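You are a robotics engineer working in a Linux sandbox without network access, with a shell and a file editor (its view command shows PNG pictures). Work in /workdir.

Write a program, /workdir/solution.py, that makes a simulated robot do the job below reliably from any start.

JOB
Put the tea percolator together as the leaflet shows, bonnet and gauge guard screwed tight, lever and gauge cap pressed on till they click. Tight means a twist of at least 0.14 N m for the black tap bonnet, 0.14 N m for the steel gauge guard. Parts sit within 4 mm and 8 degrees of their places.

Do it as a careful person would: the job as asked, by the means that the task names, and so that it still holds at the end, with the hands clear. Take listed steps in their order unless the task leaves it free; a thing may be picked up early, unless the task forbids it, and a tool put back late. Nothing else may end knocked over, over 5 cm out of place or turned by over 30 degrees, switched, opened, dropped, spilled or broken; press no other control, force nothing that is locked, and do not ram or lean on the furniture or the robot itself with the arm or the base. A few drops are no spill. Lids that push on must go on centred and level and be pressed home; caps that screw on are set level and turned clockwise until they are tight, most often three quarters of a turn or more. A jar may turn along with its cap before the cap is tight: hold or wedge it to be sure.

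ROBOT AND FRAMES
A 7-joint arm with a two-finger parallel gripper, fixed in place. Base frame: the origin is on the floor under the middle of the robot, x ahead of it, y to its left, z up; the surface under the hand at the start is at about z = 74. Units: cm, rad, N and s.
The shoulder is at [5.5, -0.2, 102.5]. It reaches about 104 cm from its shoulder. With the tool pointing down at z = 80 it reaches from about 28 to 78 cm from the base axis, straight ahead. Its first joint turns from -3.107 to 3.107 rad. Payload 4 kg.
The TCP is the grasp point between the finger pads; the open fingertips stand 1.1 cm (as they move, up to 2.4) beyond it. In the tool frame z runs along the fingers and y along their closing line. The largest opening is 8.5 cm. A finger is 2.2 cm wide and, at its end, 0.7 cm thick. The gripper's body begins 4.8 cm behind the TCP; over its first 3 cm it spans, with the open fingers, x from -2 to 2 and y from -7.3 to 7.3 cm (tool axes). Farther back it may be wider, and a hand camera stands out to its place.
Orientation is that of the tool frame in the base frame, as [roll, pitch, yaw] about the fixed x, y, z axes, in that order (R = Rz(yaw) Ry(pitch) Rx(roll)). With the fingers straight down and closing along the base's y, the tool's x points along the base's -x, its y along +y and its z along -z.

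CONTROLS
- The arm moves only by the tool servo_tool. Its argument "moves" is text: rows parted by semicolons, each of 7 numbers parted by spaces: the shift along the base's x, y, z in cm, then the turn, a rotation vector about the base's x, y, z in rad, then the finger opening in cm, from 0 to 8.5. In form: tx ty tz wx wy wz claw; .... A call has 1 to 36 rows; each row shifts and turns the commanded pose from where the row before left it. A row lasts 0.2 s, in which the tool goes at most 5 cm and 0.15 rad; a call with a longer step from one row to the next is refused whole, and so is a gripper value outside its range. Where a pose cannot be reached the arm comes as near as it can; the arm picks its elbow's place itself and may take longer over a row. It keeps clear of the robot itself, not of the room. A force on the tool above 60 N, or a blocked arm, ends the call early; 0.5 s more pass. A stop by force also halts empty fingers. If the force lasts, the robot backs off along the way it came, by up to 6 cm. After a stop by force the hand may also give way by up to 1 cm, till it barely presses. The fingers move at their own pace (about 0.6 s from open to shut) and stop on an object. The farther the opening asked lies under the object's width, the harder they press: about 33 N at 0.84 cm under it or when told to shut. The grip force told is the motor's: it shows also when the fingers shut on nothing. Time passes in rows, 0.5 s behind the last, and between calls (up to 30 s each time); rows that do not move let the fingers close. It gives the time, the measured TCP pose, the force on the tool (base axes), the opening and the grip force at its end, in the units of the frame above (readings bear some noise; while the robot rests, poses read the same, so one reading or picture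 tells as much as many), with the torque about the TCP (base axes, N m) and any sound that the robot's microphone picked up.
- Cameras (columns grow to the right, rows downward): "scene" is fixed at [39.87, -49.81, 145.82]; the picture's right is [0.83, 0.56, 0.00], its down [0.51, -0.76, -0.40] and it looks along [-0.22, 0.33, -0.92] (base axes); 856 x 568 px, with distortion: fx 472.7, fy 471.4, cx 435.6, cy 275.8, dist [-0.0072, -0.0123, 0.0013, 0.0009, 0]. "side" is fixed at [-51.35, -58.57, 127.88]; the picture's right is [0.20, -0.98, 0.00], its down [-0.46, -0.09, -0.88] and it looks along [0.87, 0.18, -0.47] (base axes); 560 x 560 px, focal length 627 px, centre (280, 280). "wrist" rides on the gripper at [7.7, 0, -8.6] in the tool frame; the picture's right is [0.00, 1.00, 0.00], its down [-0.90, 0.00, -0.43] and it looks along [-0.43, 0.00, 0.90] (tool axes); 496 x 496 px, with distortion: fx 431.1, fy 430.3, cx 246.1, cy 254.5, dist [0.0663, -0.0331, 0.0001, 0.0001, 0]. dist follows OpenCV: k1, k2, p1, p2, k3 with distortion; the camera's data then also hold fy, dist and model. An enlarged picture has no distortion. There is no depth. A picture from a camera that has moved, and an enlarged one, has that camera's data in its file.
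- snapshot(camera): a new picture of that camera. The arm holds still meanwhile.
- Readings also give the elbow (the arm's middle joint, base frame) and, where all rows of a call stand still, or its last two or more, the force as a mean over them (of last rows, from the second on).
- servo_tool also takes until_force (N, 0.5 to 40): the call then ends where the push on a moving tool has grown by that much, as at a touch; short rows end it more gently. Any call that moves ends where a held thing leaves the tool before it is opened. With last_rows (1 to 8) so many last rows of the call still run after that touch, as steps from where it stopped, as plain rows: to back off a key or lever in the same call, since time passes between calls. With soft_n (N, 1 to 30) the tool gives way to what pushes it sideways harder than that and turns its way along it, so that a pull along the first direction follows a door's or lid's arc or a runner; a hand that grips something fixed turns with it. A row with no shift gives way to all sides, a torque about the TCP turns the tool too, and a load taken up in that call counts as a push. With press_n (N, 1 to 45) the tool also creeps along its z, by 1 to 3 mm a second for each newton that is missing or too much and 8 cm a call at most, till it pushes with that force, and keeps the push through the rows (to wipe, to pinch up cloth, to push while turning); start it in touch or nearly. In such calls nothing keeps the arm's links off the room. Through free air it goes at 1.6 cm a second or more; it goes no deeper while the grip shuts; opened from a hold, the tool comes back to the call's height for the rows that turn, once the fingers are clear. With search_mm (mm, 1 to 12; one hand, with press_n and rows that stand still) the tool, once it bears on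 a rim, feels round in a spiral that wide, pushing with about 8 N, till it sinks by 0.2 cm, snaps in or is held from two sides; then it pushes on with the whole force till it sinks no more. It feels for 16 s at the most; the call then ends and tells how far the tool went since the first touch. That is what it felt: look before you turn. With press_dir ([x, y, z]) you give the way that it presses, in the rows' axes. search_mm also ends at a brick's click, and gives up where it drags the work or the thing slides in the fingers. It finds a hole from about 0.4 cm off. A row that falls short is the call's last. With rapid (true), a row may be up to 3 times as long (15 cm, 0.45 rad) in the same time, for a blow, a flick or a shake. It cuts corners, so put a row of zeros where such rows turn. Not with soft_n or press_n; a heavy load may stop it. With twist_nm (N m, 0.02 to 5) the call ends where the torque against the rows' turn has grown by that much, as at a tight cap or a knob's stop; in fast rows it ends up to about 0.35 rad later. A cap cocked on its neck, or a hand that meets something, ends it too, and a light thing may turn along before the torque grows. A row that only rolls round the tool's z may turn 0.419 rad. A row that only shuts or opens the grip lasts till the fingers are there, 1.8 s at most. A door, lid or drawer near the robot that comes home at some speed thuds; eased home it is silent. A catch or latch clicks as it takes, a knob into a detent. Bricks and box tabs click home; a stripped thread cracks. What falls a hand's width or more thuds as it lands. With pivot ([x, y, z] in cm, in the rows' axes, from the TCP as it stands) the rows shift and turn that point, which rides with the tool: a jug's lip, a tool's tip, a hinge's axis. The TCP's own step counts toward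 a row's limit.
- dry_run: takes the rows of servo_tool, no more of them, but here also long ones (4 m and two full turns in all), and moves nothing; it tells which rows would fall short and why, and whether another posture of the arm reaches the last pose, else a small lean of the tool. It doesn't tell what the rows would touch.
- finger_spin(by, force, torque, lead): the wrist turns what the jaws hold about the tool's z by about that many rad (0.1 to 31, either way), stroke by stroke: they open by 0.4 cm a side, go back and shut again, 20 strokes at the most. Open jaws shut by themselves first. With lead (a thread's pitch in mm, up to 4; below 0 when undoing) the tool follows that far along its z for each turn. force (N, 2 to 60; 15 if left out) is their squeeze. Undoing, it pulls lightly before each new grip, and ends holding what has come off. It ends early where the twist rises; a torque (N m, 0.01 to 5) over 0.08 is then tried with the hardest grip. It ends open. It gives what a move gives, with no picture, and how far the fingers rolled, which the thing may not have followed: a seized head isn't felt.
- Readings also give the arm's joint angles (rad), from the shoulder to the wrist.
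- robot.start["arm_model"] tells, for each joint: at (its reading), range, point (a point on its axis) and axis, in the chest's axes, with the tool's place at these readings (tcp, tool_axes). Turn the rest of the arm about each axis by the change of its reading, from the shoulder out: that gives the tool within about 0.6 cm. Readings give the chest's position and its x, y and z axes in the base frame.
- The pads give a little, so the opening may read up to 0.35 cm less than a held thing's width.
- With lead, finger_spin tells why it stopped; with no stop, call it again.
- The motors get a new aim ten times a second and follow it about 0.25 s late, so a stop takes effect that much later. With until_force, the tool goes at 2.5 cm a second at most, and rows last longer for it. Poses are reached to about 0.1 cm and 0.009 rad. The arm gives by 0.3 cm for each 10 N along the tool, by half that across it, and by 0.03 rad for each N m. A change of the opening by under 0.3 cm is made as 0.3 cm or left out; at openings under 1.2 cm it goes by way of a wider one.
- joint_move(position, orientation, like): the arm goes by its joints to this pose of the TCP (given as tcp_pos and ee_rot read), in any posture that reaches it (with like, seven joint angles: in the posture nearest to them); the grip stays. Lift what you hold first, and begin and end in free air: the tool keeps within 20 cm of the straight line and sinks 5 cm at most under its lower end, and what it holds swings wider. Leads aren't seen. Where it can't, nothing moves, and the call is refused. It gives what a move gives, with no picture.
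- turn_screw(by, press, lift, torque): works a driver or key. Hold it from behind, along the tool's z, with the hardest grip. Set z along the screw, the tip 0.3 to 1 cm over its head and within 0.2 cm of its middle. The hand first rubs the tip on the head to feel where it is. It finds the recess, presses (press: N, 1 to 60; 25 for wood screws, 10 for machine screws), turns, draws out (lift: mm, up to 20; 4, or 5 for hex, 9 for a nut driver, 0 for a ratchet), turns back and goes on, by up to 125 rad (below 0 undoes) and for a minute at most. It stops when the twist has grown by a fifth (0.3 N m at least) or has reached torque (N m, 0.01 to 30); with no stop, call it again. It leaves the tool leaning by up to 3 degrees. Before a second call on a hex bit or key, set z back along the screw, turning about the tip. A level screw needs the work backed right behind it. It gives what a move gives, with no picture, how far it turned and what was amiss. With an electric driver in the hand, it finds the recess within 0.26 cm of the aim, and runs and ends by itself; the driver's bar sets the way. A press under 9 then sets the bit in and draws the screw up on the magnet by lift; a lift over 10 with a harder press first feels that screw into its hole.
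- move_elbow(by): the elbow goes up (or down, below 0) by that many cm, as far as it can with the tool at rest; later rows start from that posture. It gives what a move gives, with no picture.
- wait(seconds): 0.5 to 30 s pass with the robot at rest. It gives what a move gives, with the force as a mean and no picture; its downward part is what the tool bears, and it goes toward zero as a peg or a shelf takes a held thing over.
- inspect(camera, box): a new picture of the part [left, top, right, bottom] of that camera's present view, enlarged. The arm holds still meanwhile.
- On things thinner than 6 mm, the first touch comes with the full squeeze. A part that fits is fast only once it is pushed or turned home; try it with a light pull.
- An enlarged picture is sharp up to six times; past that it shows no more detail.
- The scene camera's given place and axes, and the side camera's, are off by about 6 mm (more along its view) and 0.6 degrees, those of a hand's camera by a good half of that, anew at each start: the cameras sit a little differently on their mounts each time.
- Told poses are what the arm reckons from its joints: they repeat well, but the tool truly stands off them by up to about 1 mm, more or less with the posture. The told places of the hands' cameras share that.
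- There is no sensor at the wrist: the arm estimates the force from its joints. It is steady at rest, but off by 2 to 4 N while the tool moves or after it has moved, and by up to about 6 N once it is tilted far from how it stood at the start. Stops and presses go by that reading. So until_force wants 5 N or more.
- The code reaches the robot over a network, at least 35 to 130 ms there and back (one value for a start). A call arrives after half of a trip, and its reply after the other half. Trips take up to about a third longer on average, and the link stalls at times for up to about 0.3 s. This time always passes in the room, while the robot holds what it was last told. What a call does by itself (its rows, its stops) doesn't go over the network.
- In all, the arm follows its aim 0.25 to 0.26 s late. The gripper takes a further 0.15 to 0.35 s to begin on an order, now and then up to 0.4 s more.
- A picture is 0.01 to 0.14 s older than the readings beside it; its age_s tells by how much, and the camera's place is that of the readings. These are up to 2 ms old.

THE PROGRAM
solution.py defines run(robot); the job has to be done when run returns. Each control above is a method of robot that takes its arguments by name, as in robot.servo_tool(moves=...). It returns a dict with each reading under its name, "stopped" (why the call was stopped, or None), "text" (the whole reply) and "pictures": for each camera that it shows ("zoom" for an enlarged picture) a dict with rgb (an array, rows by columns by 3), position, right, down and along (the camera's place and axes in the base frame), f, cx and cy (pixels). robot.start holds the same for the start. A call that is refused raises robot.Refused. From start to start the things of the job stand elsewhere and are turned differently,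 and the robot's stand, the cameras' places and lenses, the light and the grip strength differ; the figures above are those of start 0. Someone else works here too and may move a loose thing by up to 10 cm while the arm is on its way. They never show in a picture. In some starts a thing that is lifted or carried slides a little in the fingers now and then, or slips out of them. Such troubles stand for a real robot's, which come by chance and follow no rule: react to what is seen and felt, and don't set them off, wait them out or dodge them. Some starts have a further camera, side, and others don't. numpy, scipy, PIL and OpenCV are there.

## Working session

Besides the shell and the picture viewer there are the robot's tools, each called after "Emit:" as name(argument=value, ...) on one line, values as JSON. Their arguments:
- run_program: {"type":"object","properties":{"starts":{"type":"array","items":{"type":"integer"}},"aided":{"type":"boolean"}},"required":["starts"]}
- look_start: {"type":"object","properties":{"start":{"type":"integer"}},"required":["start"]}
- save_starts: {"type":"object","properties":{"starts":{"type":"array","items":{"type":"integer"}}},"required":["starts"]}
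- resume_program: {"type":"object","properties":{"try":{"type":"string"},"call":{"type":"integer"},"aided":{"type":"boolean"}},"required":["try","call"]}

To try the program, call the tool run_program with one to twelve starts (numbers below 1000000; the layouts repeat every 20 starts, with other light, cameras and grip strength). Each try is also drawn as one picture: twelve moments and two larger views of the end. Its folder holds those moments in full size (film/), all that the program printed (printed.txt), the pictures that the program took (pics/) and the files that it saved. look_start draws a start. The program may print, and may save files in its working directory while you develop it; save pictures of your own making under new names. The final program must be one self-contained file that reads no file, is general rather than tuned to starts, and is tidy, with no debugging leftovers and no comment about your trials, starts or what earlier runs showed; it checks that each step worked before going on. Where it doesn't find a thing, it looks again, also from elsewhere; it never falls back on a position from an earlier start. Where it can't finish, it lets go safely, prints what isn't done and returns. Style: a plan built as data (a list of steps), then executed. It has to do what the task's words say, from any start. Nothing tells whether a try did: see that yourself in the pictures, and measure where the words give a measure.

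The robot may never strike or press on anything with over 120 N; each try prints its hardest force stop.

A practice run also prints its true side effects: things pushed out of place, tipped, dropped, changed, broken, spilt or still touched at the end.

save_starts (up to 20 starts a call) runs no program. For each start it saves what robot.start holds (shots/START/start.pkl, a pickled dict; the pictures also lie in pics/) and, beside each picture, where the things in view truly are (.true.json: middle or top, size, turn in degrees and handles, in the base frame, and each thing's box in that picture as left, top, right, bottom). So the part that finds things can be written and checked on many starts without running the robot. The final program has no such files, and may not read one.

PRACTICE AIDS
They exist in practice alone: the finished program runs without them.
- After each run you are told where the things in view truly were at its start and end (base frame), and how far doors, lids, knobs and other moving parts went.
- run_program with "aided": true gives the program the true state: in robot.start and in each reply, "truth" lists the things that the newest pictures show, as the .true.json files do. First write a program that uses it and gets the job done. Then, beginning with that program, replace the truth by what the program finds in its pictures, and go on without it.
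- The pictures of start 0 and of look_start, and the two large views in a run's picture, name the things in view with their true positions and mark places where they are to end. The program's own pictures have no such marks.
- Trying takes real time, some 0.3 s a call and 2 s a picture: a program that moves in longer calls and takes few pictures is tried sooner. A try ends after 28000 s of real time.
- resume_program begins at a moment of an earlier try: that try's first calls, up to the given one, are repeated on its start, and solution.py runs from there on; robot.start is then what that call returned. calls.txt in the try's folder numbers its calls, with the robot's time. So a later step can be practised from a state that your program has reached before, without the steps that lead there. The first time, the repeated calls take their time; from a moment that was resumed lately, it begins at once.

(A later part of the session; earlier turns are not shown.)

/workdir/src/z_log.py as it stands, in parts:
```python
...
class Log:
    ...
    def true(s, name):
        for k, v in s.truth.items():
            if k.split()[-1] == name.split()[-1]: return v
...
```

```bash
cd /workdir/src; sed -n 1,360p f_job.py
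```

```text
@dataclass
class Step:
    """One step of the leaflet. Heights are those of the part's foot over the table."""
    part: str
    socket: str             # the socket of the body that it goes into, if any
    guide: str              # the fitted part that it goes into or onto, if any
    mouth: float            # the height at which it meets its place
    seat: float             # the height at which it is home
    grip: float             # how far over its foot the fingertips are
    width: float            # its width there
    squeeze: float = .9     # how much narrower than that the fingers are told to shut
    finish: str = 'set'
    push: float = 0.


PLAN = [
    Step('drip pan', 'tap', '', 1.2, .8, .85, 5.6),
    Step('valve cup', 'tap', '', 12.2, 10.2, 2.2, 1.94, .8),
    Step('plunger', '', 'valve cup', 13.2, 11, 3.2, .8, .6),
    Step('bonnet', 'tap', 'plunger', 14.4, 11.2, .6, 4, finish='screw'),
    Step('lever', '', 'plunger', 16.6, 14, 3.2, .98, finish='click', push=24),
    Step('seal', 'gauge', '', 11.85, 11.2, .85, 1.2, .55),
    Step('guard', 'gauge', '', 12.8, 10.8, 8, 2.06, finish='screw'),
    Step('tube', '', 'guard', 19.8, 12.8, 7.3, 1.2, .55),
    Step('cap', '', 'guard', 21.4, 18.9, .3, 2.8, finish='click', push=16),
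    Step('stem', 'well', '', 8.9, 8, 10.8, 1),
    Step('basket', '', 'stem', 20.8, 15.5, 2, 1.8),
    Step('cover', '', 'stem', 20.8, 18.9, .9, 2.16),
    Step('lid', '', 'body', 22.5, 21.7, 3, 3.15, push=8),
]
# The flat ring round each socket: its place along the pipe, its radii and its height.
SOCKETS = {'tap': (TAP, 1.19, 1.595, 12.2), 'gauge': (GAUGE, .775, 1., 11.85), 'well': (POT, 2.89, 3.3, 8.9)}
TABLE, TRAY = 74., .4
THREAD, TURNS, STROKE = .6, 3, 5.4      # a thread's depth and turns; how far the wrist turns at a time
TIGHT = .3                              # N m, with room for the noise of the arm's reading
ATTEMPTS = 6
DOWN = [0, 0, -1]


@dataclass
class Grip:
    """A way to hold a part: the tool's pose in the part's frame, the width held, and how awkward it is."""
    p: np.ndarray
    R: np.ndarray
    width: float
    cost: float = 0.

    @property
    def opening(self):
        return min(self.width + 1.6, 8.5)

    def on(self, thing):
        return thing.p + thing.R @ self.p, thing.R @ self.R


def grips(step):
    """The ways to hold an upright part. The pan is held near an end, with the hand leaning clear of the tap."""
    tip, ways = fingertip(step.width), []
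    if step.part == 'drip pan':
        for end, out, lean in product((1, -1), (3.6, 4., 4.4), np.radians([10, 14, 18, 24, 30])):
            p = 0, end * (out + tip * np.sin(lean)), step.grip + tip * np.cos(lean) + 1.1 * np.sin(lean)
            ways.append(Grip(np.array(p), tool(-end * np.pi / 2, -lean), step.width))
        return ways
    turns = range(0, 360, 15) if SHAPES[step.part].round else (90, 270)
    for azimuth, lean in product(np.radians(turns), np.radians([0, 10, -10, 17, -17, 24, -24, 32, -32])):
        R = tool(azimuth, lean)
        p = (step.grip + .7 * abs(np.sin(lean))) * UP - R @ (.4 * np.sign(lean), 0, tip)
        ways.append(Grip(p, R, step.width, 1.2 * abs(lean)))
    return ways


def leaning_grips(thing, side, angle):
    """The ways, the best first, to hold a fallen part so that it can be turned by `angle`, rising from `side`."""
    shape, skin, ways = thing.shape, thing.skin(), []
    ends, heights = (np.eye(3), raising(side, angle)), np.arange(.05, shape.height, .1)
    spine, radii = thing.p + np.outer(heights, thing.R[:, 2]), shape.radius_at(heights)
    for share, flip, along, past in product((.33, .42, .5, .58, .67), (0, 1), np.linspace(0, shape.height, 11),
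                                            (-.4, -.25, -.1, .3, .8)):
        R = tool(side + flip * np.pi, (1 - 2 * flip) * share * angle)
        tips = thing.p + along * thing.R[:, 2] + past * R[:, 2]
        x, _, z = ((spine - tips) @ R).T
        covered = radii[(np.abs(x) < 1.1) & (z < 0) & (z > -3.4)]
        width = 2 * covered.max(initial=0)
        contact = .1 * np.sum(covered > max(width / 2 - .17, 0))
        if contact < .65:
            continue
        p = tips - fingertip(width) * R[:, 2]
        gaps = np.array([Q[2] @ p - (skin @ Q[2]).min() - hand_depths(Q @ R, width) for Q in ends])
        if gaps.min() > .12 and gaps[:, 12:].min() > 2.2 and room(skin, p, R, width + 1.6) > .35:
            cost = .8 * share - .5 * min(contact, 1.8) - .5 * min(gaps.min(), .6)
            ways.append(Grip(thing.local(p), thing.R.T @ R, width, cost))
    return sorted(ways, key=lambda grip: grip.cost)


def raising(side, angle):
    """The turn that raises what points to `side`."""
    return turn(turn(side * UP) @ (0, -angle, 0))


class Job:
    def __init__(self, robot):
        self.robot, self.arm = robot, Arm(robot)
        self.loose, self.fitted = {}, {}    # the things whose pose is known
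        self.last = {}                      # where each part was last known to be
        self.lost = set()                   # the parts for which a search was in vain
        self.bumps = []                     # points at which the fingers met something
        self.bench = []                     # free places on the tray
        self.held = self.grip = self.origin = None

    @property
    def body(self):
        return self.fitted['body']

    # Getting about

    def things(self, but=None):
        return [thing for name, thing in {**self.loose, **self.fitted}.items() if name != but]

    def obstacles(self, near, but=None):
        points = np.vstack([thing.skin() for thing in self.things(but)] + self.bumps)
        return points[np.linalg.norm((points - near)[:, :2], axis=1) < 16 + .8 * (points[:, 2] - TABLE)]

    def cruise(self):
        """The TCP's height at which the hand and what it holds pass over everything."""
        top = max([TABLE + RIM] + [thing.p[2] + thing.shape.height for thing in self.things()])
        return top + 3.5 + max(2.4, np.linalg.norm(self.held.p) if self.held else 0)

    def go(self, p, R=None, **options):
        if self.arm.move(p, R, **options)['stopped']:
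            raise Trouble('the arm is stopped on its way')

    def travel_over(self, p, R, opening=None):
        """Goes up, and round the base to a place over p."""
        arm, height = self.arm, self.cruise()
        if arm.p[2] < height - .5:
            self.go(arm.within_reach(np.r_[arm.p[:2], height], arm.R))
        arm.opening = arm.opening if opening is None else opening
        over = arm.within_reach(np.r_[p[:2], max(p[2], height)], R)
        if arm.swing(over, R)['stopped']:
            raise Trouble('the arm is stopped on its way')
        if not arm.at(over, R):
            LOG.say('JUMP', over, arm.p, arm.q)  #DEV
            self.go(arm.within_reach(np.r_[arm.p[:2], height + 8], arm.R))
            arm.jump(arm.within_reach(np.r_[p[:2], height + 8], R), R)

    def descend(self, p, R):
        if np.linalg.norm(self.arm.p - p) > .3:
            self.go(p, R)
        if not self.arm.at(p, R):
            raise Trouble('the arm does not get there')

    def travel(self, p, R, opening=None):
        self.travel_over(p, R, opening)
        self.descend(p, R)

    def look_down(self, point, height):
        p, R = self.arm.overhead(np.r_[point[:2], TABLE + height])
        self.travel(self.arm.within_reach(p, R), R, 8.5)

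    def look_at(self, point, azimuth):
        """Goes close over a point, with the camera on the side `azimuth`."""
        points, R = self.obstacles(point), tool(azimuth)
        p = self.arm.within_reach(point + 9 * UP, R)
        if np.linalg.norm(self.body.local(p)[:2]) < 7:
            p[2] = max(p[2], TABLE + RIM + 6)
        opening = 8.5 if room(points, p, R, 8.5) > 1.2 else 4
        while min(room(points, p + rise * UP, R, opening) for rise in (0, 3, 6)) < 1.2:
            p = p + .5 * UP
        self.travel(p, R, opening)

    # Finding the body and the places on it

    def find_body(self):
        rim = circle(7.6, RIM - .1, 240)
        scene = Shot(self.robot.snapshot(camera='scene')['pictures']['scene'])
        guesses = [self.body.p] if self.fitted else []
        guesses += [p for p, _, _ in Area([scene], (40, 0), 60, .2).candidates(rim, TABLE, 1)]
        for guess in guesses + [turn(azimuth * UP) @ (50, 0, 0) for azimuth in (0, -.7, .7, -1.4, 1.4)]:
            for _ in range(2):
                self.look_down(guess * (1 - 7 / np.hypot(*guess[:2])), 46)
                shot = self.arm.snapshot()
                (p, _, score), = Area([shot], shot.eye, 22, .08).candidates(rim, TABLE, 1)
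                moved, guess = np.linalg.norm((p - guess)[:2]), p
                if moved < 4 or score < .5:
                    break
            poses = [Thing(BODY, p, turn(yaw * UP)) for yaw in np.radians(np.arange(0, 360, 1.5))]
            shares = [shot.match(placed(BODY.edges, body.p, body.R), 2)[2].mean() for body in poses]
            body, share = find_near([shot], poses[np.argmax(shares)], .2, self.things('body'), spin=.03)
            LOG.say('body', score, max(shares), np.sort(shares)[-12], share, body.p, np.degrees(heading(body.R[:, 0])))  #DEV
            if score > .5 and share > .35:
                before = self.fitted.setdefault('body', body)
                for name, thing in self.fitted.items():
                    self.fitted[name] = Thing(thing.shape, body.p + body.R @ before.local(thing.p),
                                              body.R @ before.R.T @ thing.R)
                return
        raise Trouble('the body is not found')

    def check_body(self):
        """Makes sure that the body still stands there, if the held part is slim enough to see it past."""
        if self.held.shape.radius < 2.5:
            shot, others = self.arm.snapshot(), self.things('body') + [self.held_thing()]
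            LOG.say('moved?', len(seen_edges(self.body, shot, others)), find_near([shot], self.body, .4, others)[1])  #DEV
            if len(seen_edges(self.body, shot, others)) > 80 and find_near([shot], self.body, .4, others)[1] < .38:
                raise Trouble('the body is not seen where it was')

    def measure(self, step):
        """Looks at the step's place from two sides. Gives where the part is to enter and where it is to end."""
        arm, guide, outline, entries, ends = self.arm, self.fitted.get(step.guide), [], [], []
        if step.socket:
            along, inner, outer, height = SOCKETS[step.socket]
            ring = top = self.body.p + self.body.R @ (along, 0, height)
            outline += list(top + circle(outer, 0)[:, :3])
        if guide:
            top = guide.p + guide.shape.height * UP
            outline += [point for point in guide.skin() if point[2] > top[2] - 4]
        for side in (1, -1):
            self.look_at(top, heading(side * self.body.R[:, 1]))
            shot = arm.zoom(outline, .9)
            if step.socket:
                ends.append(find_ring([shot], ring, inner, outer, .7))
            if guide:
                found, share = find_near([shot], guide, .6, self.things(step.guide))
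                LOG.say('guide', step.guide, found.p, found.p - guide.p, share)  #DEV
                if share < .3:
                    raise Trouble(f'the {step.guide} is not seen in its place')
                entries.append(found.p)
        entries, ends = entries or ends, ends or entries
        LOG.say('bias', step.part, (ends[1] - ends[0]) / 2 @ arm.R, (entries[1] - entries[0]) / 2 @ arm.R, 'mean', np.mean(entries, 0), np.mean(ends, 0), 'true', LOG.site(self.body.local(ends[0])[0]))  #DEV
        if max(np.linalg.norm(a - b) for a, b in (entries, ends)) > (.5 if self.last else .9):
            raise Trouble('its place is not seen clearly')
        if not self.last:
            arm.swivel_camera(ends[1], (ends[0] - ends[1]) / 2)
        return [np.r_[np.mean(found, 0)[:2], TABLE] for found in (entries, ends)]

    # Finding the parts

    def missing(self):
        return [step.part for step in PLAN if step.part not in self.loose and step.part not in self.fitted]

    def view(self, centre, across=0.):
        """Pictures of the table round a place, from two points above it."""
        shots, way = [], turn((self.arm.outward(centre) + across) * UP)[:, 0]
        for offset in (4, -7):
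            self.look_down(centre + offset * way, 44)
            shots.append(self.arm.panorama())
        return shots

    def trays(self):
        return [self.body.p + self.body.R @ (4, y, 0) for y in (-28, 28)]

    def survey(self):
        """Finds the parts that stand upright on the trays beside the body."""
        for across in 0, np.pi / 2:
            areas = [Area(self.view(centre, across), centre, 25, .08) for centre in self.trays() if self.missing()]
            for name in sorted(self.missing(), key=lambda name: -SHAPES[name].radius - SHAPES[name].height / 4):
                score, thing = best(area.find(SHAPES[name], TABLE + TRAY, self.things()) for area in areas)
                LOG.say('found', name, score, thing and thing.p, LOG.error(name, thing))  #DEV
                if score > .42:
                    self.loose[name] = thing
        self.last = dict(self.loose, body=self.body)
        if 'plunger' in self.loose and 'tube' in self.loose:
            a, b = self.loose['plunger'].p, self.loose['tube'].p
            self.bumps += list(placed(BLOCK, (a + b) / 2, turn(heading(b - a) * UP))[:, :3])

    def scrutinise(self, name, guess, span):
        """Looks closely from three sides at where a part may be. Gives its pose, if it is there."""
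        shots, heights, half = [], guess.skin()[:, 2], guess.shape.reach + span
        for side in 0, 2.1, -2.1:
            self.look_at(np.r_[guess.middle[:2], heights.max()], self.arm.outward(guess.middle) + side)
            shots.append(self.arm.zoom(guess.middle, half))
        found = find_anyhow(guess.shape, shots, np.r_[guess.middle[:2], heights.min()], half, self.things())
        score, thing = best(found + [(0., None)])
        LOG.say('close', name, [(round(s, 2), round(np.degrees(t.tilt))) for s, t in found], thing and thing.middle, LOG.error(name, thing))  #DEV
        if thing: LOG.draw(shots, [placed(seen_edges(thing, s, self.things()), thing.p, thing.R) for s in shots], 'close')  #DEV
        if score < .45:
            return None
        if thing.shape.reversible and thing.tilt > 2.1:
            thing = thing.moved(spin=np.pi * thing.R[:, 0])
        plumb = np.pi * round(thing.tilt / np.pi)
        return thing.tipped_to(plumb) if abs(thing.tilt - plumb) * thing.shape.reach < .25 else thing

    def hunches(self, step):
        """Where a lost part may be: in the body if it was lost there, near where it last was, then anywhere."""
        shape, last = SHAPES[step.part], self.last.get(step.part)
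        if last and self.body.local(last.middle)[2] > step.seat and abs(self.body.local(last.middle)[1]) < 4:
            yield Thing(shape, np.r_[last.middle[:2], TABLE + step.seat]), 3
        near = [(last.middle, across) for across in (0, np.pi / 2)] if last else []
        around = [self.body.p + self.body.R @ (x, y, 0) for x, y in product((18, -14), (0, -24, 24))]
        for centre, across in near + [(centre, 0) for centre in self.trays() + around]:
            floor = np.r_[centre[:2], TABLE + TRAY]
            found = find_anyhow(shape, self.view(centre, across), floor, 20, self.things())
            LOG.say('wide', step.part, [(round(s, 2), np.round(t.middle, 1).tolist()) for s, t in found[:5]], LOG.true(step.part))  #DEV
            for _, thing in ranked((score - np.linalg.norm(thing.middle - floor) / 120, thing) for score, thing in found
                                   if score > max(.3, .6 * found[0][0]))[:4]:
                yield thing, 1.5

    def search(self, step):
        """Looks for a part that has been moved or has fallen."""
        tried = []
        for guess, span in self.hunches(step):
            if all(np.linalg.norm(guess.middle - place) > 1.5 for place in tried):
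                tried.append(guess.middle)
                thing = self.scrutinise(step.part, guess, span)
                if thing:
                    self.loose[step.part] = self.last[step.part] = thing
                    return
        self.lost.add(step.part)

    def check_neighbours(self):
        """Forgets the loose parts that the hand camera should show but does not."""
        shot, known = self.arm.snapshot(), len(self.loose)
        for name, thing in list(self.loose.items()):
            others = self.things(name)
            if shot.unhidden(thing.skin()[::3]).mean() > .8 and len(seen_edges(thing, shot, others)) > 30:
                found, share = find_near([shot], thing, .4, others)
                LOG.say('neighbour', name, share, colour_match(found, [shot], others), LOG.error(name, found))  #DEV
                if share * colour_match(found, [shot], others) < .15:
                    del self.loose[name]
        if len(self.loose) < known:
            raise Trouble('something has been moved')

    def examine(self, name, thing, span, rise=.01):
        """Takes a close picture of a thing. Gives its pose and how well it shows."""
        shot, others = self.arm.zoom(thing.skin(), span + .3), self.things(name)
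        found, share = find_near([shot], thing, span, others, rise, 1e-4 if thing.shape.round else .05)
        LOG.say('examine', name, found.p, found.p - thing.p, np.degrees(heading(found.R[:, 0])), share, 1, LOG.error(name, found))  #DEV
        LOG.draw([shot], [placed(seen_edges(found, shot, others), found.p, found.R)], name)  #DEV
        return found, share

    # Taking a part

    def merit(self, p, R, opening, points, wanted):
        """How good a pose is for the hand: room round it and above it, and a wrist that is not wound up."""
        if self.arm.stretch(p + 7 * UP, R) > .98:
            return -20.
        wrist = abs(self.arm.winding(p, R))
        space = min(room(points, p + rise * UP, R, opening) for rise in (0, 4, 8))
        return min(space, wanted) - .05 * wrist - 3 * (wrist > 2.6) - 20 * (space < -.1)

    def choose(self, name, ways):
        """Of the grips, each with its goals, the grip and goal that leave the hand most room at both ends."""
        thing, known, chosen = self.loose[name], {}, (-10., None, None)
        here, there = self.obstacles(thing.p, name), self.obstacles(ways[0][1][0].p, name)

        def placing(grip, goal):
            p, R = grip.on(goal)
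            key = tuple(np.round(np.r_[p, R.ravel(), grip.width], 2))
            if key not in known:
                known[key] = self.merit(p, R, grip.width + 1, there, .8)
            return known[key] - .03 * np.linalg.norm(turn_between(thing.R, goal.R))

        takings = [(self.merit(*grip.on(thing), grip.opening, here, 1.2) - grip.cost, grip, goals) for grip, goals in ways]
        for taking, grip, goals in ranked(takings):
            if taking + .8 > chosen[0] and self.arm.posture(*grip.on(thing)) is not None:
                for score, goal in ranked((taking + placing(grip, goal), goal) for goal in goals)[:8]:
                    if score > chosen[0] and self.arm.posture(*grip.on(goal)) is not None:
                        chosen = score, grip, goal
        _, grip, goal = chosen
        if not grip:
```

```bash
cd /workdir/src; sed -n 360,720p f_job.py; cat ../build.sh; cat e_hook.py; cat ../dev/k2.py; ls ../runs | tail -30
```

```text
        if not grip:
            raise Stuck('the hand cannot get at it')
        LOG.say('choose', name, grip.cost, grip.p, grip.width, *[(round(np.degrees(heading(np.cross(grip.on(e)[1][:, 1], -UP)))), round(np.degrees(np.arcsin(grip.on(e)[1][2, 0])))) for e in (thing, goal)], self.merit(*grip.on(thing), grip.opening, here, 1.2), self.merit(*grip.on(goal), grip.width + 1, there, .8))  #DEV
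        return grip, goal

    def holding(self):
        return self.grip.width / 2 < self.arm.width < self.grip.width + .4 and self.arm.reply['gripper_force'] > 2

    def grasp(self, step, thing, grip):
        """Comes down round a part, shuts the fingers on it and lifts it a little."""
        arm, name = self.arm, step.part
        self.last[name], self.grip = thing, grip
        del self.loose[name]
        if arm.move(*grip.on(thing), step=1, rest=1, until_force=10)['stopped']:
            self.bumps += [arm.p + arm.R @ (0, side * (grip.opening / 2 + .5), fingertip(grip.opening))
                           for side in (1, -1)]
            raise Trouble('the fingers meet something')
        if self.examine(name, thing, .3, .1)[1] < .3:
            raise Trouble('it is not between the fingers')
        arm.move(opening=grip.width - step.squeeze, rest=4)
        if not self.holding():
            raise Trouble('it is not in the fingers')
        self.held, self.origin = Thing(thing.shape, (thing.p - arm.p) @ arm.R * (1, 0, 1), arm.R.T @ thing.R), thing
        if thing.tilt > .5:
            self.held = Thing(thing.shape, (thing.p - arm.p) @ arm.R, self.held.R)
        LOG.held = name  #DEV
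        self.lift(3)

    def lift(self, height):
        if self.arm.move(self.arm.aim_p + height * UP, step=1.5, until_force=15)['stopped']:
            self.arm.move(rest=3)
            if self.holding():
                self.held = None
                raise Trouble('it is caught')
            raise Trouble('it has slipped out')

    def take(self, step, end):
        """Takes an upright part. Gives the pose in which it is to end: at any turn, or in line with the body."""
        name, thing, seat = step.part, self.loose[step.part], end + step.seat * UP
        if thing.shape.round:
            turns = [turn(yaw * UP) @ thing.tipped_to(0).R for yaw in np.radians(range(0, 360, 15))]
        else:
            turns = [turn(np.pi * UP * (self.body.R[:, 0] @ thing.R[:, 0] < 0)) @ self.body.R]
        grip, goal = self.choose(name, [(grip, [Thing(thing.shape, seat, R) for R in turns]) for grip in grips(step)])
        p, R = grip.on(thing)
        self.travel_over(p, R, grip.opening)
        self.check_neighbours()
        self.descend(np.r_[p[:2], thing.p[2] + thing.shape.height + 7], R)
        found, share = self.examine(name, thing, .7)
        if share < .33:
            del self.loose[name]
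            raise Trouble('it is not where it was')
        self.grasp(step, found, grip)
        return goal

    def check_grip(self, step):
        """Makes sure that the part is still held, and follows it if it has slid in the fingers."""
        if not self.holding():
            raise Trouble('it has slipped out')
        arm, held = self.arm, self.held_thing()
        shot = arm.zoom(held.skin(), 1.5)
        found, share = find_held(shot, held)
        t = LOG.true(step.part)  #DEV
        LOG.say('in hand', step.part, (found.p - held.p) @ arm.R, np.degrees(turn_between(held.R, found.R)) @ arm.R[:, 1], share, 'true offset', t and (t['centre'] - held.middle) @ arm.R, t and t['tilt'], 'w', arm.width, arm.reply['gripper_force'])  #DEV
        LOG.held_at(shot, step.part, held)  #DEV
        LOG.draw([shot], [placed(seen_edges(found, shot), found.p, found.R)], 'held')  #DEV
        if share > .3 and np.linalg.norm(found.p - held.p) > .25:
            print('SLID', step.part, np.round((found.middle - held.middle) @ arm.R, 2), t and np.round((t['centre'] - held.middle) @ arm.R, 2), t and t['tilt'], '#', LOG.n)  #DEV
            self.held = Thing(held.shape, (found.p - arm.p) @ arm.R, arm.R.T @ found.R)

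    # Setting a part down

    def pose_for(self, p, R):
        """The tool's pose that puts the held part's foot at p, turned by R."""
        R = R @ self.held.R.T
        return p - R @ self.held.p, R

    def held_thing(self):
        return Thing(self.held.shape, self.arm.p + self.arm.R @ self.held.p, self.arm.R @ self.held.R)

    def level(self):
        """The height of the held part's foot over the table."""
        return self.held_thing().p[2] - TABLE

    def open_hand(self, margin=1.):
        self.arm.move(opening=max(self.arm.opening, self.grip.width + margin), rest=3)
        self.held = None

    def put_down(self, step, place):
        p, R = self.pose_for(place.p, place.R)
        self.travel(p + 4 * UP, R)
        self.check_grip(step)
        p, R = self.pose_for(place.p, place.R)
        self.arm.move(p - 1.5 * UP, R, step=.4, until_force=6)
        self.relax()
        self.open_hand(1.4)
        LOG.held = None  #DEV
        self.last[step.part] = place
        self.go(self.arm.p + 5 * UP, step=1.5)

    def stand_up(self, step):
        """Turns a fallen part onto its foot, or from its top onto its side, and sets it on the bench.

        A part too small for the whole turn is turned most of the way and settles by itself.
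        """
        name, thing, ways = step.part, self.loose[step.part], []
        angle = thing.tilt if thing.tilt < 2.1 else thing.tilt - np.pi / 2
        sides = [heading(thing.R[:, 2])] if thing.tilt < 3 else np.radians(range(0, 360, 30))
        free = [p for p in self.bench if not any(np.hypot(*(self.obstacles(p, name) - p).T[:2]) < thing.shape.radius + 1)]
        for short, side in product((0, .35), sides):
            if free and not (short and ways):
                turned = [Thing(thing.shape, thing.p, turn(yaw * UP) @ raising(side, angle - short) @ thing.R)
                          for yaw in np.radians(range(0, 360, 20))]
                goals = [goal.moved(p - np.r_[goal.middle[:2], goal.skin()[:, 2].min()]) for goal in turned for p in free]
                ways += [(grip, goals) for grip in leaning_grips(thing, side, angle - short)[:120 // len(sides)]]
        if not ways:
            raise Stuck('it has fallen and cannot be stood up')
        grip, goal = self.choose(name, ways)
        p, R = grip.on(thing)
        self.travel(p + 6 * UP, R, grip.opening)
        self.grasp(step, thing, grip)
        self.put_down(step, goal)

    # Fitting a part

    def carry(self, step, goal, entry):
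        """Brings the held part to just over its place. The pan comes in from the side, under the tap."""
        arm, p, aside = self.arm, entry + (step.mouth + .4) * UP, np.zeros(3)
        if step.part == 'drip pan':
            aside = np.r_[(self.pose_for(p, goal.R)[0] - p)[:2], 0]
            aside *= 9 / np.linalg.norm(aside)
        if np.linalg.norm(self.held_thing().p - p) > 7:
            over, R = self.pose_for(p + aside + (6 if aside.any() else 3.5) * UP, goal.R)
            self.travel_over(over, R)
            self.check_body()
            self.descend(over, R)
            self.check_grip(step)
            if aside.any():
                arm.move(*self.pose_for(p + aside, goal.R), step=1, until_force=8)
        arm.move(*self.pose_for(p, goal.R), step=1., rest=1, until_force=8)

    def press(self, force):
        self.arm.move(rest=8, press_n=force, press_dir=DOWN)
        self.relax()

    def relax(self):
        """Takes back the push that the arm still exerts."""
        self.arm.aim_p = self.arm.p - .03 * max(self.arm.force[2] - 1.5, 0) * UP
        self.arm.move(self.arm.p)

    def lower(self, step, goal, entry, end):
        """Lowers the part into its place. Where it stands on the edge it is lifted and tried a little aside."""
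        arm, stop = self.arm, step.seat + THREAD * (step.finish == 'screw')
        gentle = step.squeeze < .9 and not step.guide
        depth = stop - (.1 if gentle else .7)
        for x, y in (0, 0), (.2, 0), (-.2, 0), (0, .2), (0, -.2), (.4, 0), (-.4, 0):
            aside = tool(heading(arm.R[:, 0])) @ (x, y, 0)
            start = entry + aside + (step.mouth + .4) * UP
            if x or y:
                self.lift(step.mouth + .4 - self.level())
            arm.settle(*self.pose_for(start, goal.R))
            touched = arm.move(arm.aim_p + end + aside + depth * UP - start, step=.3, until_force=6)['stopped']
            LOG.say('touch', step.part, self.held_thing().p - end, stop)  #DEV
            if self.level() > stop + .2 or not self.holding():
                self.check_grip(step)
            if not (touched or gentle):
                raise Trouble('its seat is not felt')
            if self.level() > stop + .2:
                self.press(11)
                LOG.say('NUDGED', step.part, self.held_thing().p - end, stop)  #DEV
            if self.level() < stop + .38:
                return
        raise Trouble('it does not go in')

    def click(self, step):
        for force in step.push, 1.4 * step.push:
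            self.press(force)
            LOG.say('pressed', step.part, self.held_thing().p - TABLE * UP, self.arm.heard)  #DEV
            if any('snap' in sound or 'click' in sound for sound in self.arm.heard):
                return
        raise Trouble('it does not click')

    def roll(self, angle, swing, drop=0., **options):
        """Turns the hand clockwise about the vertical while it sinks by `drop`. Gives the angle and the twist."""
        arm, before, n = self.arm, heading(self.arm.R[:, 0]), int(np.ceil(abs(angle) / swing))
        reply = arm.send([[0, 0, -drop / n, 0, 0, -angle / n, arm.opening]] * n, **options)
        twist = TIGHT if reply['stopped'] else reply['moment'][2]
        return angle / 2 + wrap(before - heading(arm.R[:, 0]) - angle / 2), twist

    def regrip(self, step, tips, azimuth):
        """Lets go of a part on its thread and grips it again, upright, with the fingertips at `tips`."""
        arm, p = self.arm, tips + fingertip(step.width) * UP
        arm.move(opening=step.width + .9, rest=3)
        if arm.R[2, 2] > -.998:
            arm.move(p + .3 * UP, tool(heading(arm.R[:, 0])))
        angle = arm.winding(p, arm.R) - wrap(azimuth - arm.outward(p))
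        if abs(angle) > .02:
            self.roll(angle, .41)
        arm.move(p, tool(azimuth), step=2)
        arm.settle(p, tool(azimuth))
        arm.move(opening=0, rest=3)

    def screw(self, step, end):
        """Spins the part down its thread stroke by stroke, then turns it slowly until the twist stays high."""
        arm, full, turned, twists = self.arm, TURNS * 2 * np.pi, 0., [0.]

        def tips(angle):
            return end + (step.seat + step.grip + THREAD * max(1 - angle / full, 0)) * UP

        square = arm.R[2, 2] < -.998 and arm.p[2] - fingertip(step.width) - tips(0)[2] < .2
        left = arm.winding(arm.p, arm.R) + STROKE / 2 if square else 0
        while turned < full - .5 or min(twists[-3:]) < TIGHT:
            if step.part == 'guard' and turned > full + 1:
                break
            if len(twists) > 70:
                raise Stuck('it jams on its thread' if turned < full - .5 else 'it does not get tight')
            if left < .3:
                self.regrip(step, tips(turned), arm.outward(end) + STROKE / 2)
                left = STROKE
            free = turned < full - 1.2
            angle = min(left, full - .9 - turned) if free else .3
            got, twist = self.roll(angle, .3 if free else .05, (tips(turned) - tips(turned + angle))[2], twist_nm=.35)
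            turned, left = turned + got, 0 if free and got < .3 else left - got
            twists.append(twist)
            LOG.say('stroke', got, twist, turned / 2 / np.pi, arm.p[2] - tips(full)[2] - fingertip(step.width), arm.reply['gripper_force'])  #DEV
        if step.part == 'guard':
            self.tighten_guard(step, end)

    def tighten_guard(self, step, end):
        """The guard is too slim to be tightened by its top: the fingers reach down it and press on its collar."""
        facing = heading(-self.body.R[:, 0]) + .45
        self.regrip(step, end + (step.seat + step.grip) * UP, facing)
        for _ in range(10):
            self.regrip(step, end + (step.seat + 2.2) * UP, facing)
            self.arm.move(rest=8, press_n=26)
            twists = [self.roll(.2, .05, twist_nm=.4, press_n=26)[1] for _ in range(4)]
            LOG.say('hard', twists, self.arm.p - end)  #DEV
            self.relax()
            if min(twists[1:]) >= TIGHT:
                return
        raise Stuck('it does not get tight')

    def release(self, step, goal):
        """Lets go of a part and makes sure that it sits in its place."""
        arm, name = self.arm, step.part
        self.open_hand()
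        self.fitted[name] = self.last[name] = goal
        if name == 'drip pan':
            self.go(arm.aim_p + 1.5 * UP)
            self.go(arm.aim_p + np.r_[(arm.p - goal.p)[:2] * 1.8, 2])
        else:
            self.go(np.r_[arm.aim_p[:2], goal.p[2] + goal.shape.height + 6])
        across = arm.R[:, 0] @ self.body.R[:, 1]
        if step.socket == 'gauge' and abs(across) < .9:
            self.look_at(goal.p + goal.shape.height * UP, heading(np.copysign(1, across) * self.body.R[:, 1]))
        found, share = self.examine(name, goal, .5)
        LOG.held = None  #DEV
        if step.finish == 'set' and (share < .25 or np.linalg.norm(found.p - goal.p) > .35):
            del self.fitted[name]
            raise Trouble('it is not seen in its place')
        self.fitted[name] = found if share > .25 else goal

    def perform(self, step):
        for other in PLAN:
            if other.part in self.missing() and (other is step or other.part not in self.lost):
                self.search(other)
        if step.part not in self.loose:
            raise Stuck('it is not found')
        if not self.bench:
            pan = self.last['drip pan']
            self.bench = [np.r_[(pan.p + y * pan.R[:, 1])[:2], TABLE + TRAY] for y in (-3, 0, 3)]
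        for _ in range(3):
            if self.loose[step.part].tilt > .6:
                self.stand_up(step)
                found = self.scrutinise(step.part, self.last[step.part], 3)
                if not found:
                    raise Trouble('it has rolled away')
                self.loose[step.part] = found
        entry, end = self.measure(step)
        goal = self.take(step, end)
        self.carry(step, goal, entry)
        self.arm.heard.clear()
        self.lower(step, goal, entry, end)
        if step.finish == 'screw':
            self.screw(step, end)
        elif step.finish == 'click':
            self.click(step)
        elif step.push:
            self.press(step.push)
        self.release(step, goal)

    def let_go(self, step, put_back):
        """Frees the hand after trouble: what it holds goes back to where it came from."""
        arm = self.arm
        arm.move(rest=3)
        try:
            if put_back and self.held and self.holding():
                self.lift(max(step.mouth + 1 - self.level(), .5))
                self.put_down(step, self.origin)
        except Trouble as why:
            print(f'{step.part}: {why}')
            if self.held and self.holding():
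                arm.move(np.r_[arm.p[:2], TABLE], step=.5, until_force=6)
        if self.held:
            self.last[step.part] = self.held_thing()
            print('DROPPED', step.part, np.round(self.arm.p, 1), self.arm.heard, '#', LOG.n)  #DEV
        LOG.held = None  #DEV
        if self.grip:
            self.open_hand(1.6)
        arm.move(arm.p + 4 * UP)

    def do(self, step):
        for attempt in range(ATTEMPTS):
            LOG.say('STEP', step.part, attempt, 'real', time.time() - LOG.t0)  #DEV
            try:
                if attempt or not self.last:
                    self.find_body()
                if not self.last:
                    self.measure(step)
                    self.survey()
                return self.perform(step)
            except Trouble as why:
                print(f'{step.part}: {why}; trying again')
                LOG.say('TROUBLE', why, '#', LOG.n)  #DEV
                self.let_go(step, True)
                if step.part in self.fitted:
                    return
        raise Stuck('it keeps going wrong')

    def run(self):
        for _ in range(4):
            if self.arm.calibrate():
                break
            self.arm.move(self.arm.p + (5, 3, 1), turn(.4 * UP) @ self.arm.R)
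        for number, step in enumerate(PLAN):
            try:
                self.do(step)
            except Stuck as why:
                print(f'{step.part}: {why}. Not done:', ', '.join(rest.part for rest in PLAN[number:]))
                self.let_go(step, False)
                break
        self.arm.move(self.arm.within_reach(np.r_[self.arm.p[:2], self.cruise() + 4], self.arm.R))


def run(robot):
    robot = LOG.wrap(robot)  #DEV
    job = Job(robot)
    job.run()
    LOG.final(job)  #DEV
#!/bin/bash
cd /workdir/src; cat a_base.py z_log.py b_shapes.py c_vision.py c2_search.py d_arm.py "$@" > ../solution.py; python3 -m py_compile ../solution.py


_run = run
def run(robot):
    rng = np.random.default_rng(int(abs(robot.start['tcp_pos'][0] * 1000 + robot.start['pictures']['scene']['rgb'][::50, ::50].sum())))
    names = [s.part for s in PLAN]
    todo = {n: (rng.integers(0, 3), rng.uniform(0, 1)) for n in rng.choice(names, 3, replace=False, p=np.array([1, 2, 2, 2, 2, 2, 2, 2, 2, 2, 1, 1, .5]) / 21.5)}
    class P:
        start = robot.start; Refused = robot.Refused
        def __getattr__(self, name): return getattr(robot, name)
        def servo_tool(self, moves, **k):
            rows = [[float(x) for x in r.split()] for r in moves.split(';')]
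            if LOG.held in todo and not k and len(rows) > 2:
                n, f = todo[LOG.held]
                if n == 2 or n == 1 and abs(rows[0][2]) > 1:
                    todo[LOG.held] = (n - 1 if n == 2 else 0, f)
                    if n == 2: todo[LOG.held] = (0, f)
                else:
                    del todo[LOG.held]
                    i = int(f * (len(rows) - 2)); w = self.last['width']; o = rows[0][6]
                    rows = rows[:i] + [r[:6] + [min(w + 1, 8.5)] for r in rows[i:i + 3]] + [[0] * 6 + [min(w + 1, 8.5)]] * 2 + [[0] * 6 + [o]] * 3
                    r = dict(robot.servo_tool(moves='; '.join(' '.join('%.4f' % x for x in r) for r in rows)))
                    r['stopped'] = 'the held thing left the tool'
                    print('INDUCED', LOG.held, np.round(r['tcp_pos']), '#', LOG.n)
                    return r
            P.last = robot.servo_tool(moves=moves, **k)
            return P.last
    _run(P())
exec(open('/workdir/dev/load.py').read())
def changes(thing, shots):
    points = thing.shape.skin() * (.7, .7, 1) @ thing.R.T + thing.p
    points = points[::len(points) // 120 + 1]
    out=[]
    for shot in shots:
        a, b = (tones(v.sample(v.pixels(points)[None])[0]) for v in (shot, shot.before))
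        d=np.linalg.norm(a - b, axis=1)[shot.unhidden(points)]
        out.append(round(float(np.median(d))) if len(d)>8 else -1)
    return out
for run in sys.argv[1:]:
    P=panos(run); B,A=P[:6],P[6:12]; T=A[-1].truth
    for a,b in zip(A,B): a.before=b
    print(run,'eye shifts',[round(float(np.linalg.norm(a.eye-b.eye)),2) for a,b in zip(A,B)])
    for name in ('valve cup','tube','bonnet','guard'):
        t=T[name.split()[-1]]; c=np.array(t[0])
        if c[2]<73: c=None
        for k in 0,2,4:
            mid=(A[k].eye+A[k+1].eye)/2; mid[2]=74.4
            near=c is not None and np.abs(c-mid)[:2].max()<19
            if not near and k!=4: continue
            t0=time.time(); F=find_anyhow(SHAPES[name],A[k:k+2],mid,20,[]); seen=[]; out=''
            for s,th in F:
                if s>.3 and all(np.linalg.norm(th.middle-q)>1.5 for q in seen):
                    seen.append(th.middle); out+=' %s%.2f %s'%('*' if c is not None and np.linalg.norm((th.middle-c)[:2])<1.5 else '',s,changes(th,A[k:k+2]))
            print(' ',name[-5:],k,'here' if near else 'none',out[:130],'%.0fs'%(time.time()-t0),flush=True)
027_start49
028_start1
028_start10
028_start13
028_start6
029_start10
030_start13
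031_start6
032_start1
033_start50
033_start51
033_start52
033_start53
033_start54
033_start55
034_start60
034_start61
034_start62
034_start63
034_start72
035_start60
035_start62
036_start60
036_start62
037_start61
037_start64
037_start65
037_start66
037_start67
037_start68
```

```bash
cd /workdir; cat dev/load.py | head -60; for d in runs/02[6-9]* runs/03[0-4]*; do grep -h "^found tube" $d/log.txt 2>/dev/null | cut -c1-90; done | awk '{print $3, $0}' | sort -n | cut -d' ' -f2- | head -14; for d in runs/02[6-9]* runs/03[0-4]*; do grep -h "^found" $d/log.txt 2>/dev/null | grep -v tube; done | sed 's/drip pan/pan/; s/valve cup/cup/' | awk '{print $3, $2}' | sort -n | head -8 | tr '\n' ';'
```

```text
import os, json, glob, sys
for f in ('a_base','z_log','b_shapes','c_vision','c2_search','d_arm'):
    exec(open(f'/workdir/src/{f}.py').read())
LOG.quiet=True
def show(ims, cols=4, name='m'):
    h = max(i.shape[0] for i in ims); w = max(i.shape[1] for i in ims); cols=min(cols,len(ims))
    M = np.zeros((h * ((len(ims) + cols - 1) // cols), w * cols, 3), np.uint8)
    for k, i in enumerate(ims): M[k // cols * h:k // cols * h + i.shape[0], k % cols * w:k % cols * w + i.shape[1]] = i
    cv2.imwrite(f'/workdir/pics/{name}.png', M[..., ::-1])
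def draw(shot, E, scale=1, gamma=.7, rad=7):
    im = (255 * (np.clip(shot.rgb,0,255) / 255) ** gamma).astype(np.uint8); im = cv2.resize(im, None, fx=scale, fy=scale, interpolation=cv2.INTER_CUBIC)
    if len(E):
      for u in (shot.pixels(E[:, :3]) + .5) * scale - .5:
        if np.abs(u).max() < 5000: cv2.circle(im, tuple(np.round(u * 8).astype(int)), rad, (0, 255, 0), -1, cv2.LINE_AA, 3)
    return im
def truth(k):
    T={}
    for f in glob.glob(f'/workdir/shots/{k%20}/pics/*.true.json'):
        for t in json.load(open(f))['things']: T[t['name'].split()[-1]]=t
    return T
def true_body(k):
    t=truth(k)['percolator']; R=turn(np.radians(t['yaw']+270)*UP); return Thing(BODY,np.r_[t['centre'][:2],74]-R[:,0]*6.75,R)
def panos(run):
    S=pickle.load(open(f'/workdir/runs/{run}/shots.pkl','rb')); out=[]
    for s in S:
        if 'position' in s: continue
        sh=Shot(dict(s,rgb=cv2.imread(f"/workdir/runs/{run}/pano{s['n']:03d}.jpg")[...,::-1]),s['eye'],s['axes']); sh.hand=s['hand']; sh.truth={k.split()[-1]:v for k,v in s['truth'].items()}; sh.n=s['n']; out.append(sh)
    return out
def zooms(run):
    S=pickle.load(open(f'/workdir/runs/{run}/shots.pkl','rb')); out={}
    for s in S:
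        f=glob.glob(f"/workdir/runs/{run}/z{s['n']:03d}.jpg")+glob.glob(f"/workdir/runs/{run}/pics/{s['n']:03d}_*.png")
        if 'position' in s and f: out[s['n']]=(s,f[0])
    return out
def get(Z,n):
    s,f=Z[n]; sh=Shot(dict(s,rgb=cv2.imread(f)[...,::-1]),s['eye'],s['axes']); sh.hand=s['hand']; sh.truth={k.split()[-1]:v for k,v in s['truth'].items()}; sh.n=n; return sh
found tube 0.371 [ 25.711 -11.028  74.4  ] err [12.61 38.87  0.  ] tilt 0
found tube 0.453 [ 29.492 -25.984  74.4  ] err [-0.01  0.02  0.  ] tilt 0
found tube 0.477 [  9.463 -46.222  74.4  ] err [-0.14  0.08  0.  ] tilt 0
found tube 0.503 [40.996 -8.366 74.4  ] err [27.9  41.43  0.  ] tilt 0
found tube 0.517 [40.824 -8.273 74.4  ] err [27.72 41.53  0.  ] tilt 0
found tube 0.571 [ 29.435 -25.968  74.4  ] err [-0.07  0.03  0.  ] tilt 0
found tube 0.578 [  9.653 -46.357  74.4  ] err [ 0.05 -0.06  0.  ] tilt 0
found tube 0.586 [ 29.729 -25.972  74.4  ] err [0.23 0.03 0.  ] tilt 0
found tube 0.589 [  9.566 -46.217  74.4  ] err [0.07 0.08 0.  ] tilt 0
found tube 0.593 [ 12.998 -49.648  74.4  ] err [-0.1   0.25  0.  ] tilt 0
found tube 0.643 [  9.728 -39.33   74.4  ] err [ 0.13 -0.13  0.  ] tilt 0
found tube 0.646 [  5.624 -42.665  74.4  ] err [-0.08  0.14  0.  ] tilt 0
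found tube 0.654 [  6.066 -49.762  74.4  ] err [0.07 0.14 0.  ] tilt 0
found tube 0.655 [  9.438 -53.274  74.4  ] err [-0.06  0.13  0.  ] tilt 0
0.445 bonnet;0.458 cover;0.505 lever;0.528 seal;0.53 plunger;0.533 seal;0.538 lever;0.539 lever;
```

```bash
cd /workdir; python3 - <<'E'
import glob, json, numpy as np
out=[]
for f in sorted(glob.glob('shots/*/pics/000_scene.true.json')+glob.glob('shots/*/*scene*.true.json')):
    t=json.load(open(f)); t=t.get('things',t) if isinstance(t,dict) else t
    d={x['name'].split()[-1]:x for x in t}
    if 'tube' in d and 'plunger' in d: out.append(round(float(np.linalg.norm(np.subtract(d['tube']['centre'],d['plunger']['centre'])[:2])),2))
print(out)
E
```

```text
[6.01, 6.0, 6.08, 5.94, 6.0, 6.01, 6.0, 6.01, 6.01, 6.0, 6.0, 6.0, 6.01, 6.01, 6.01, 6.0, 6.0, 5.94, 5.94, 6.02]
```

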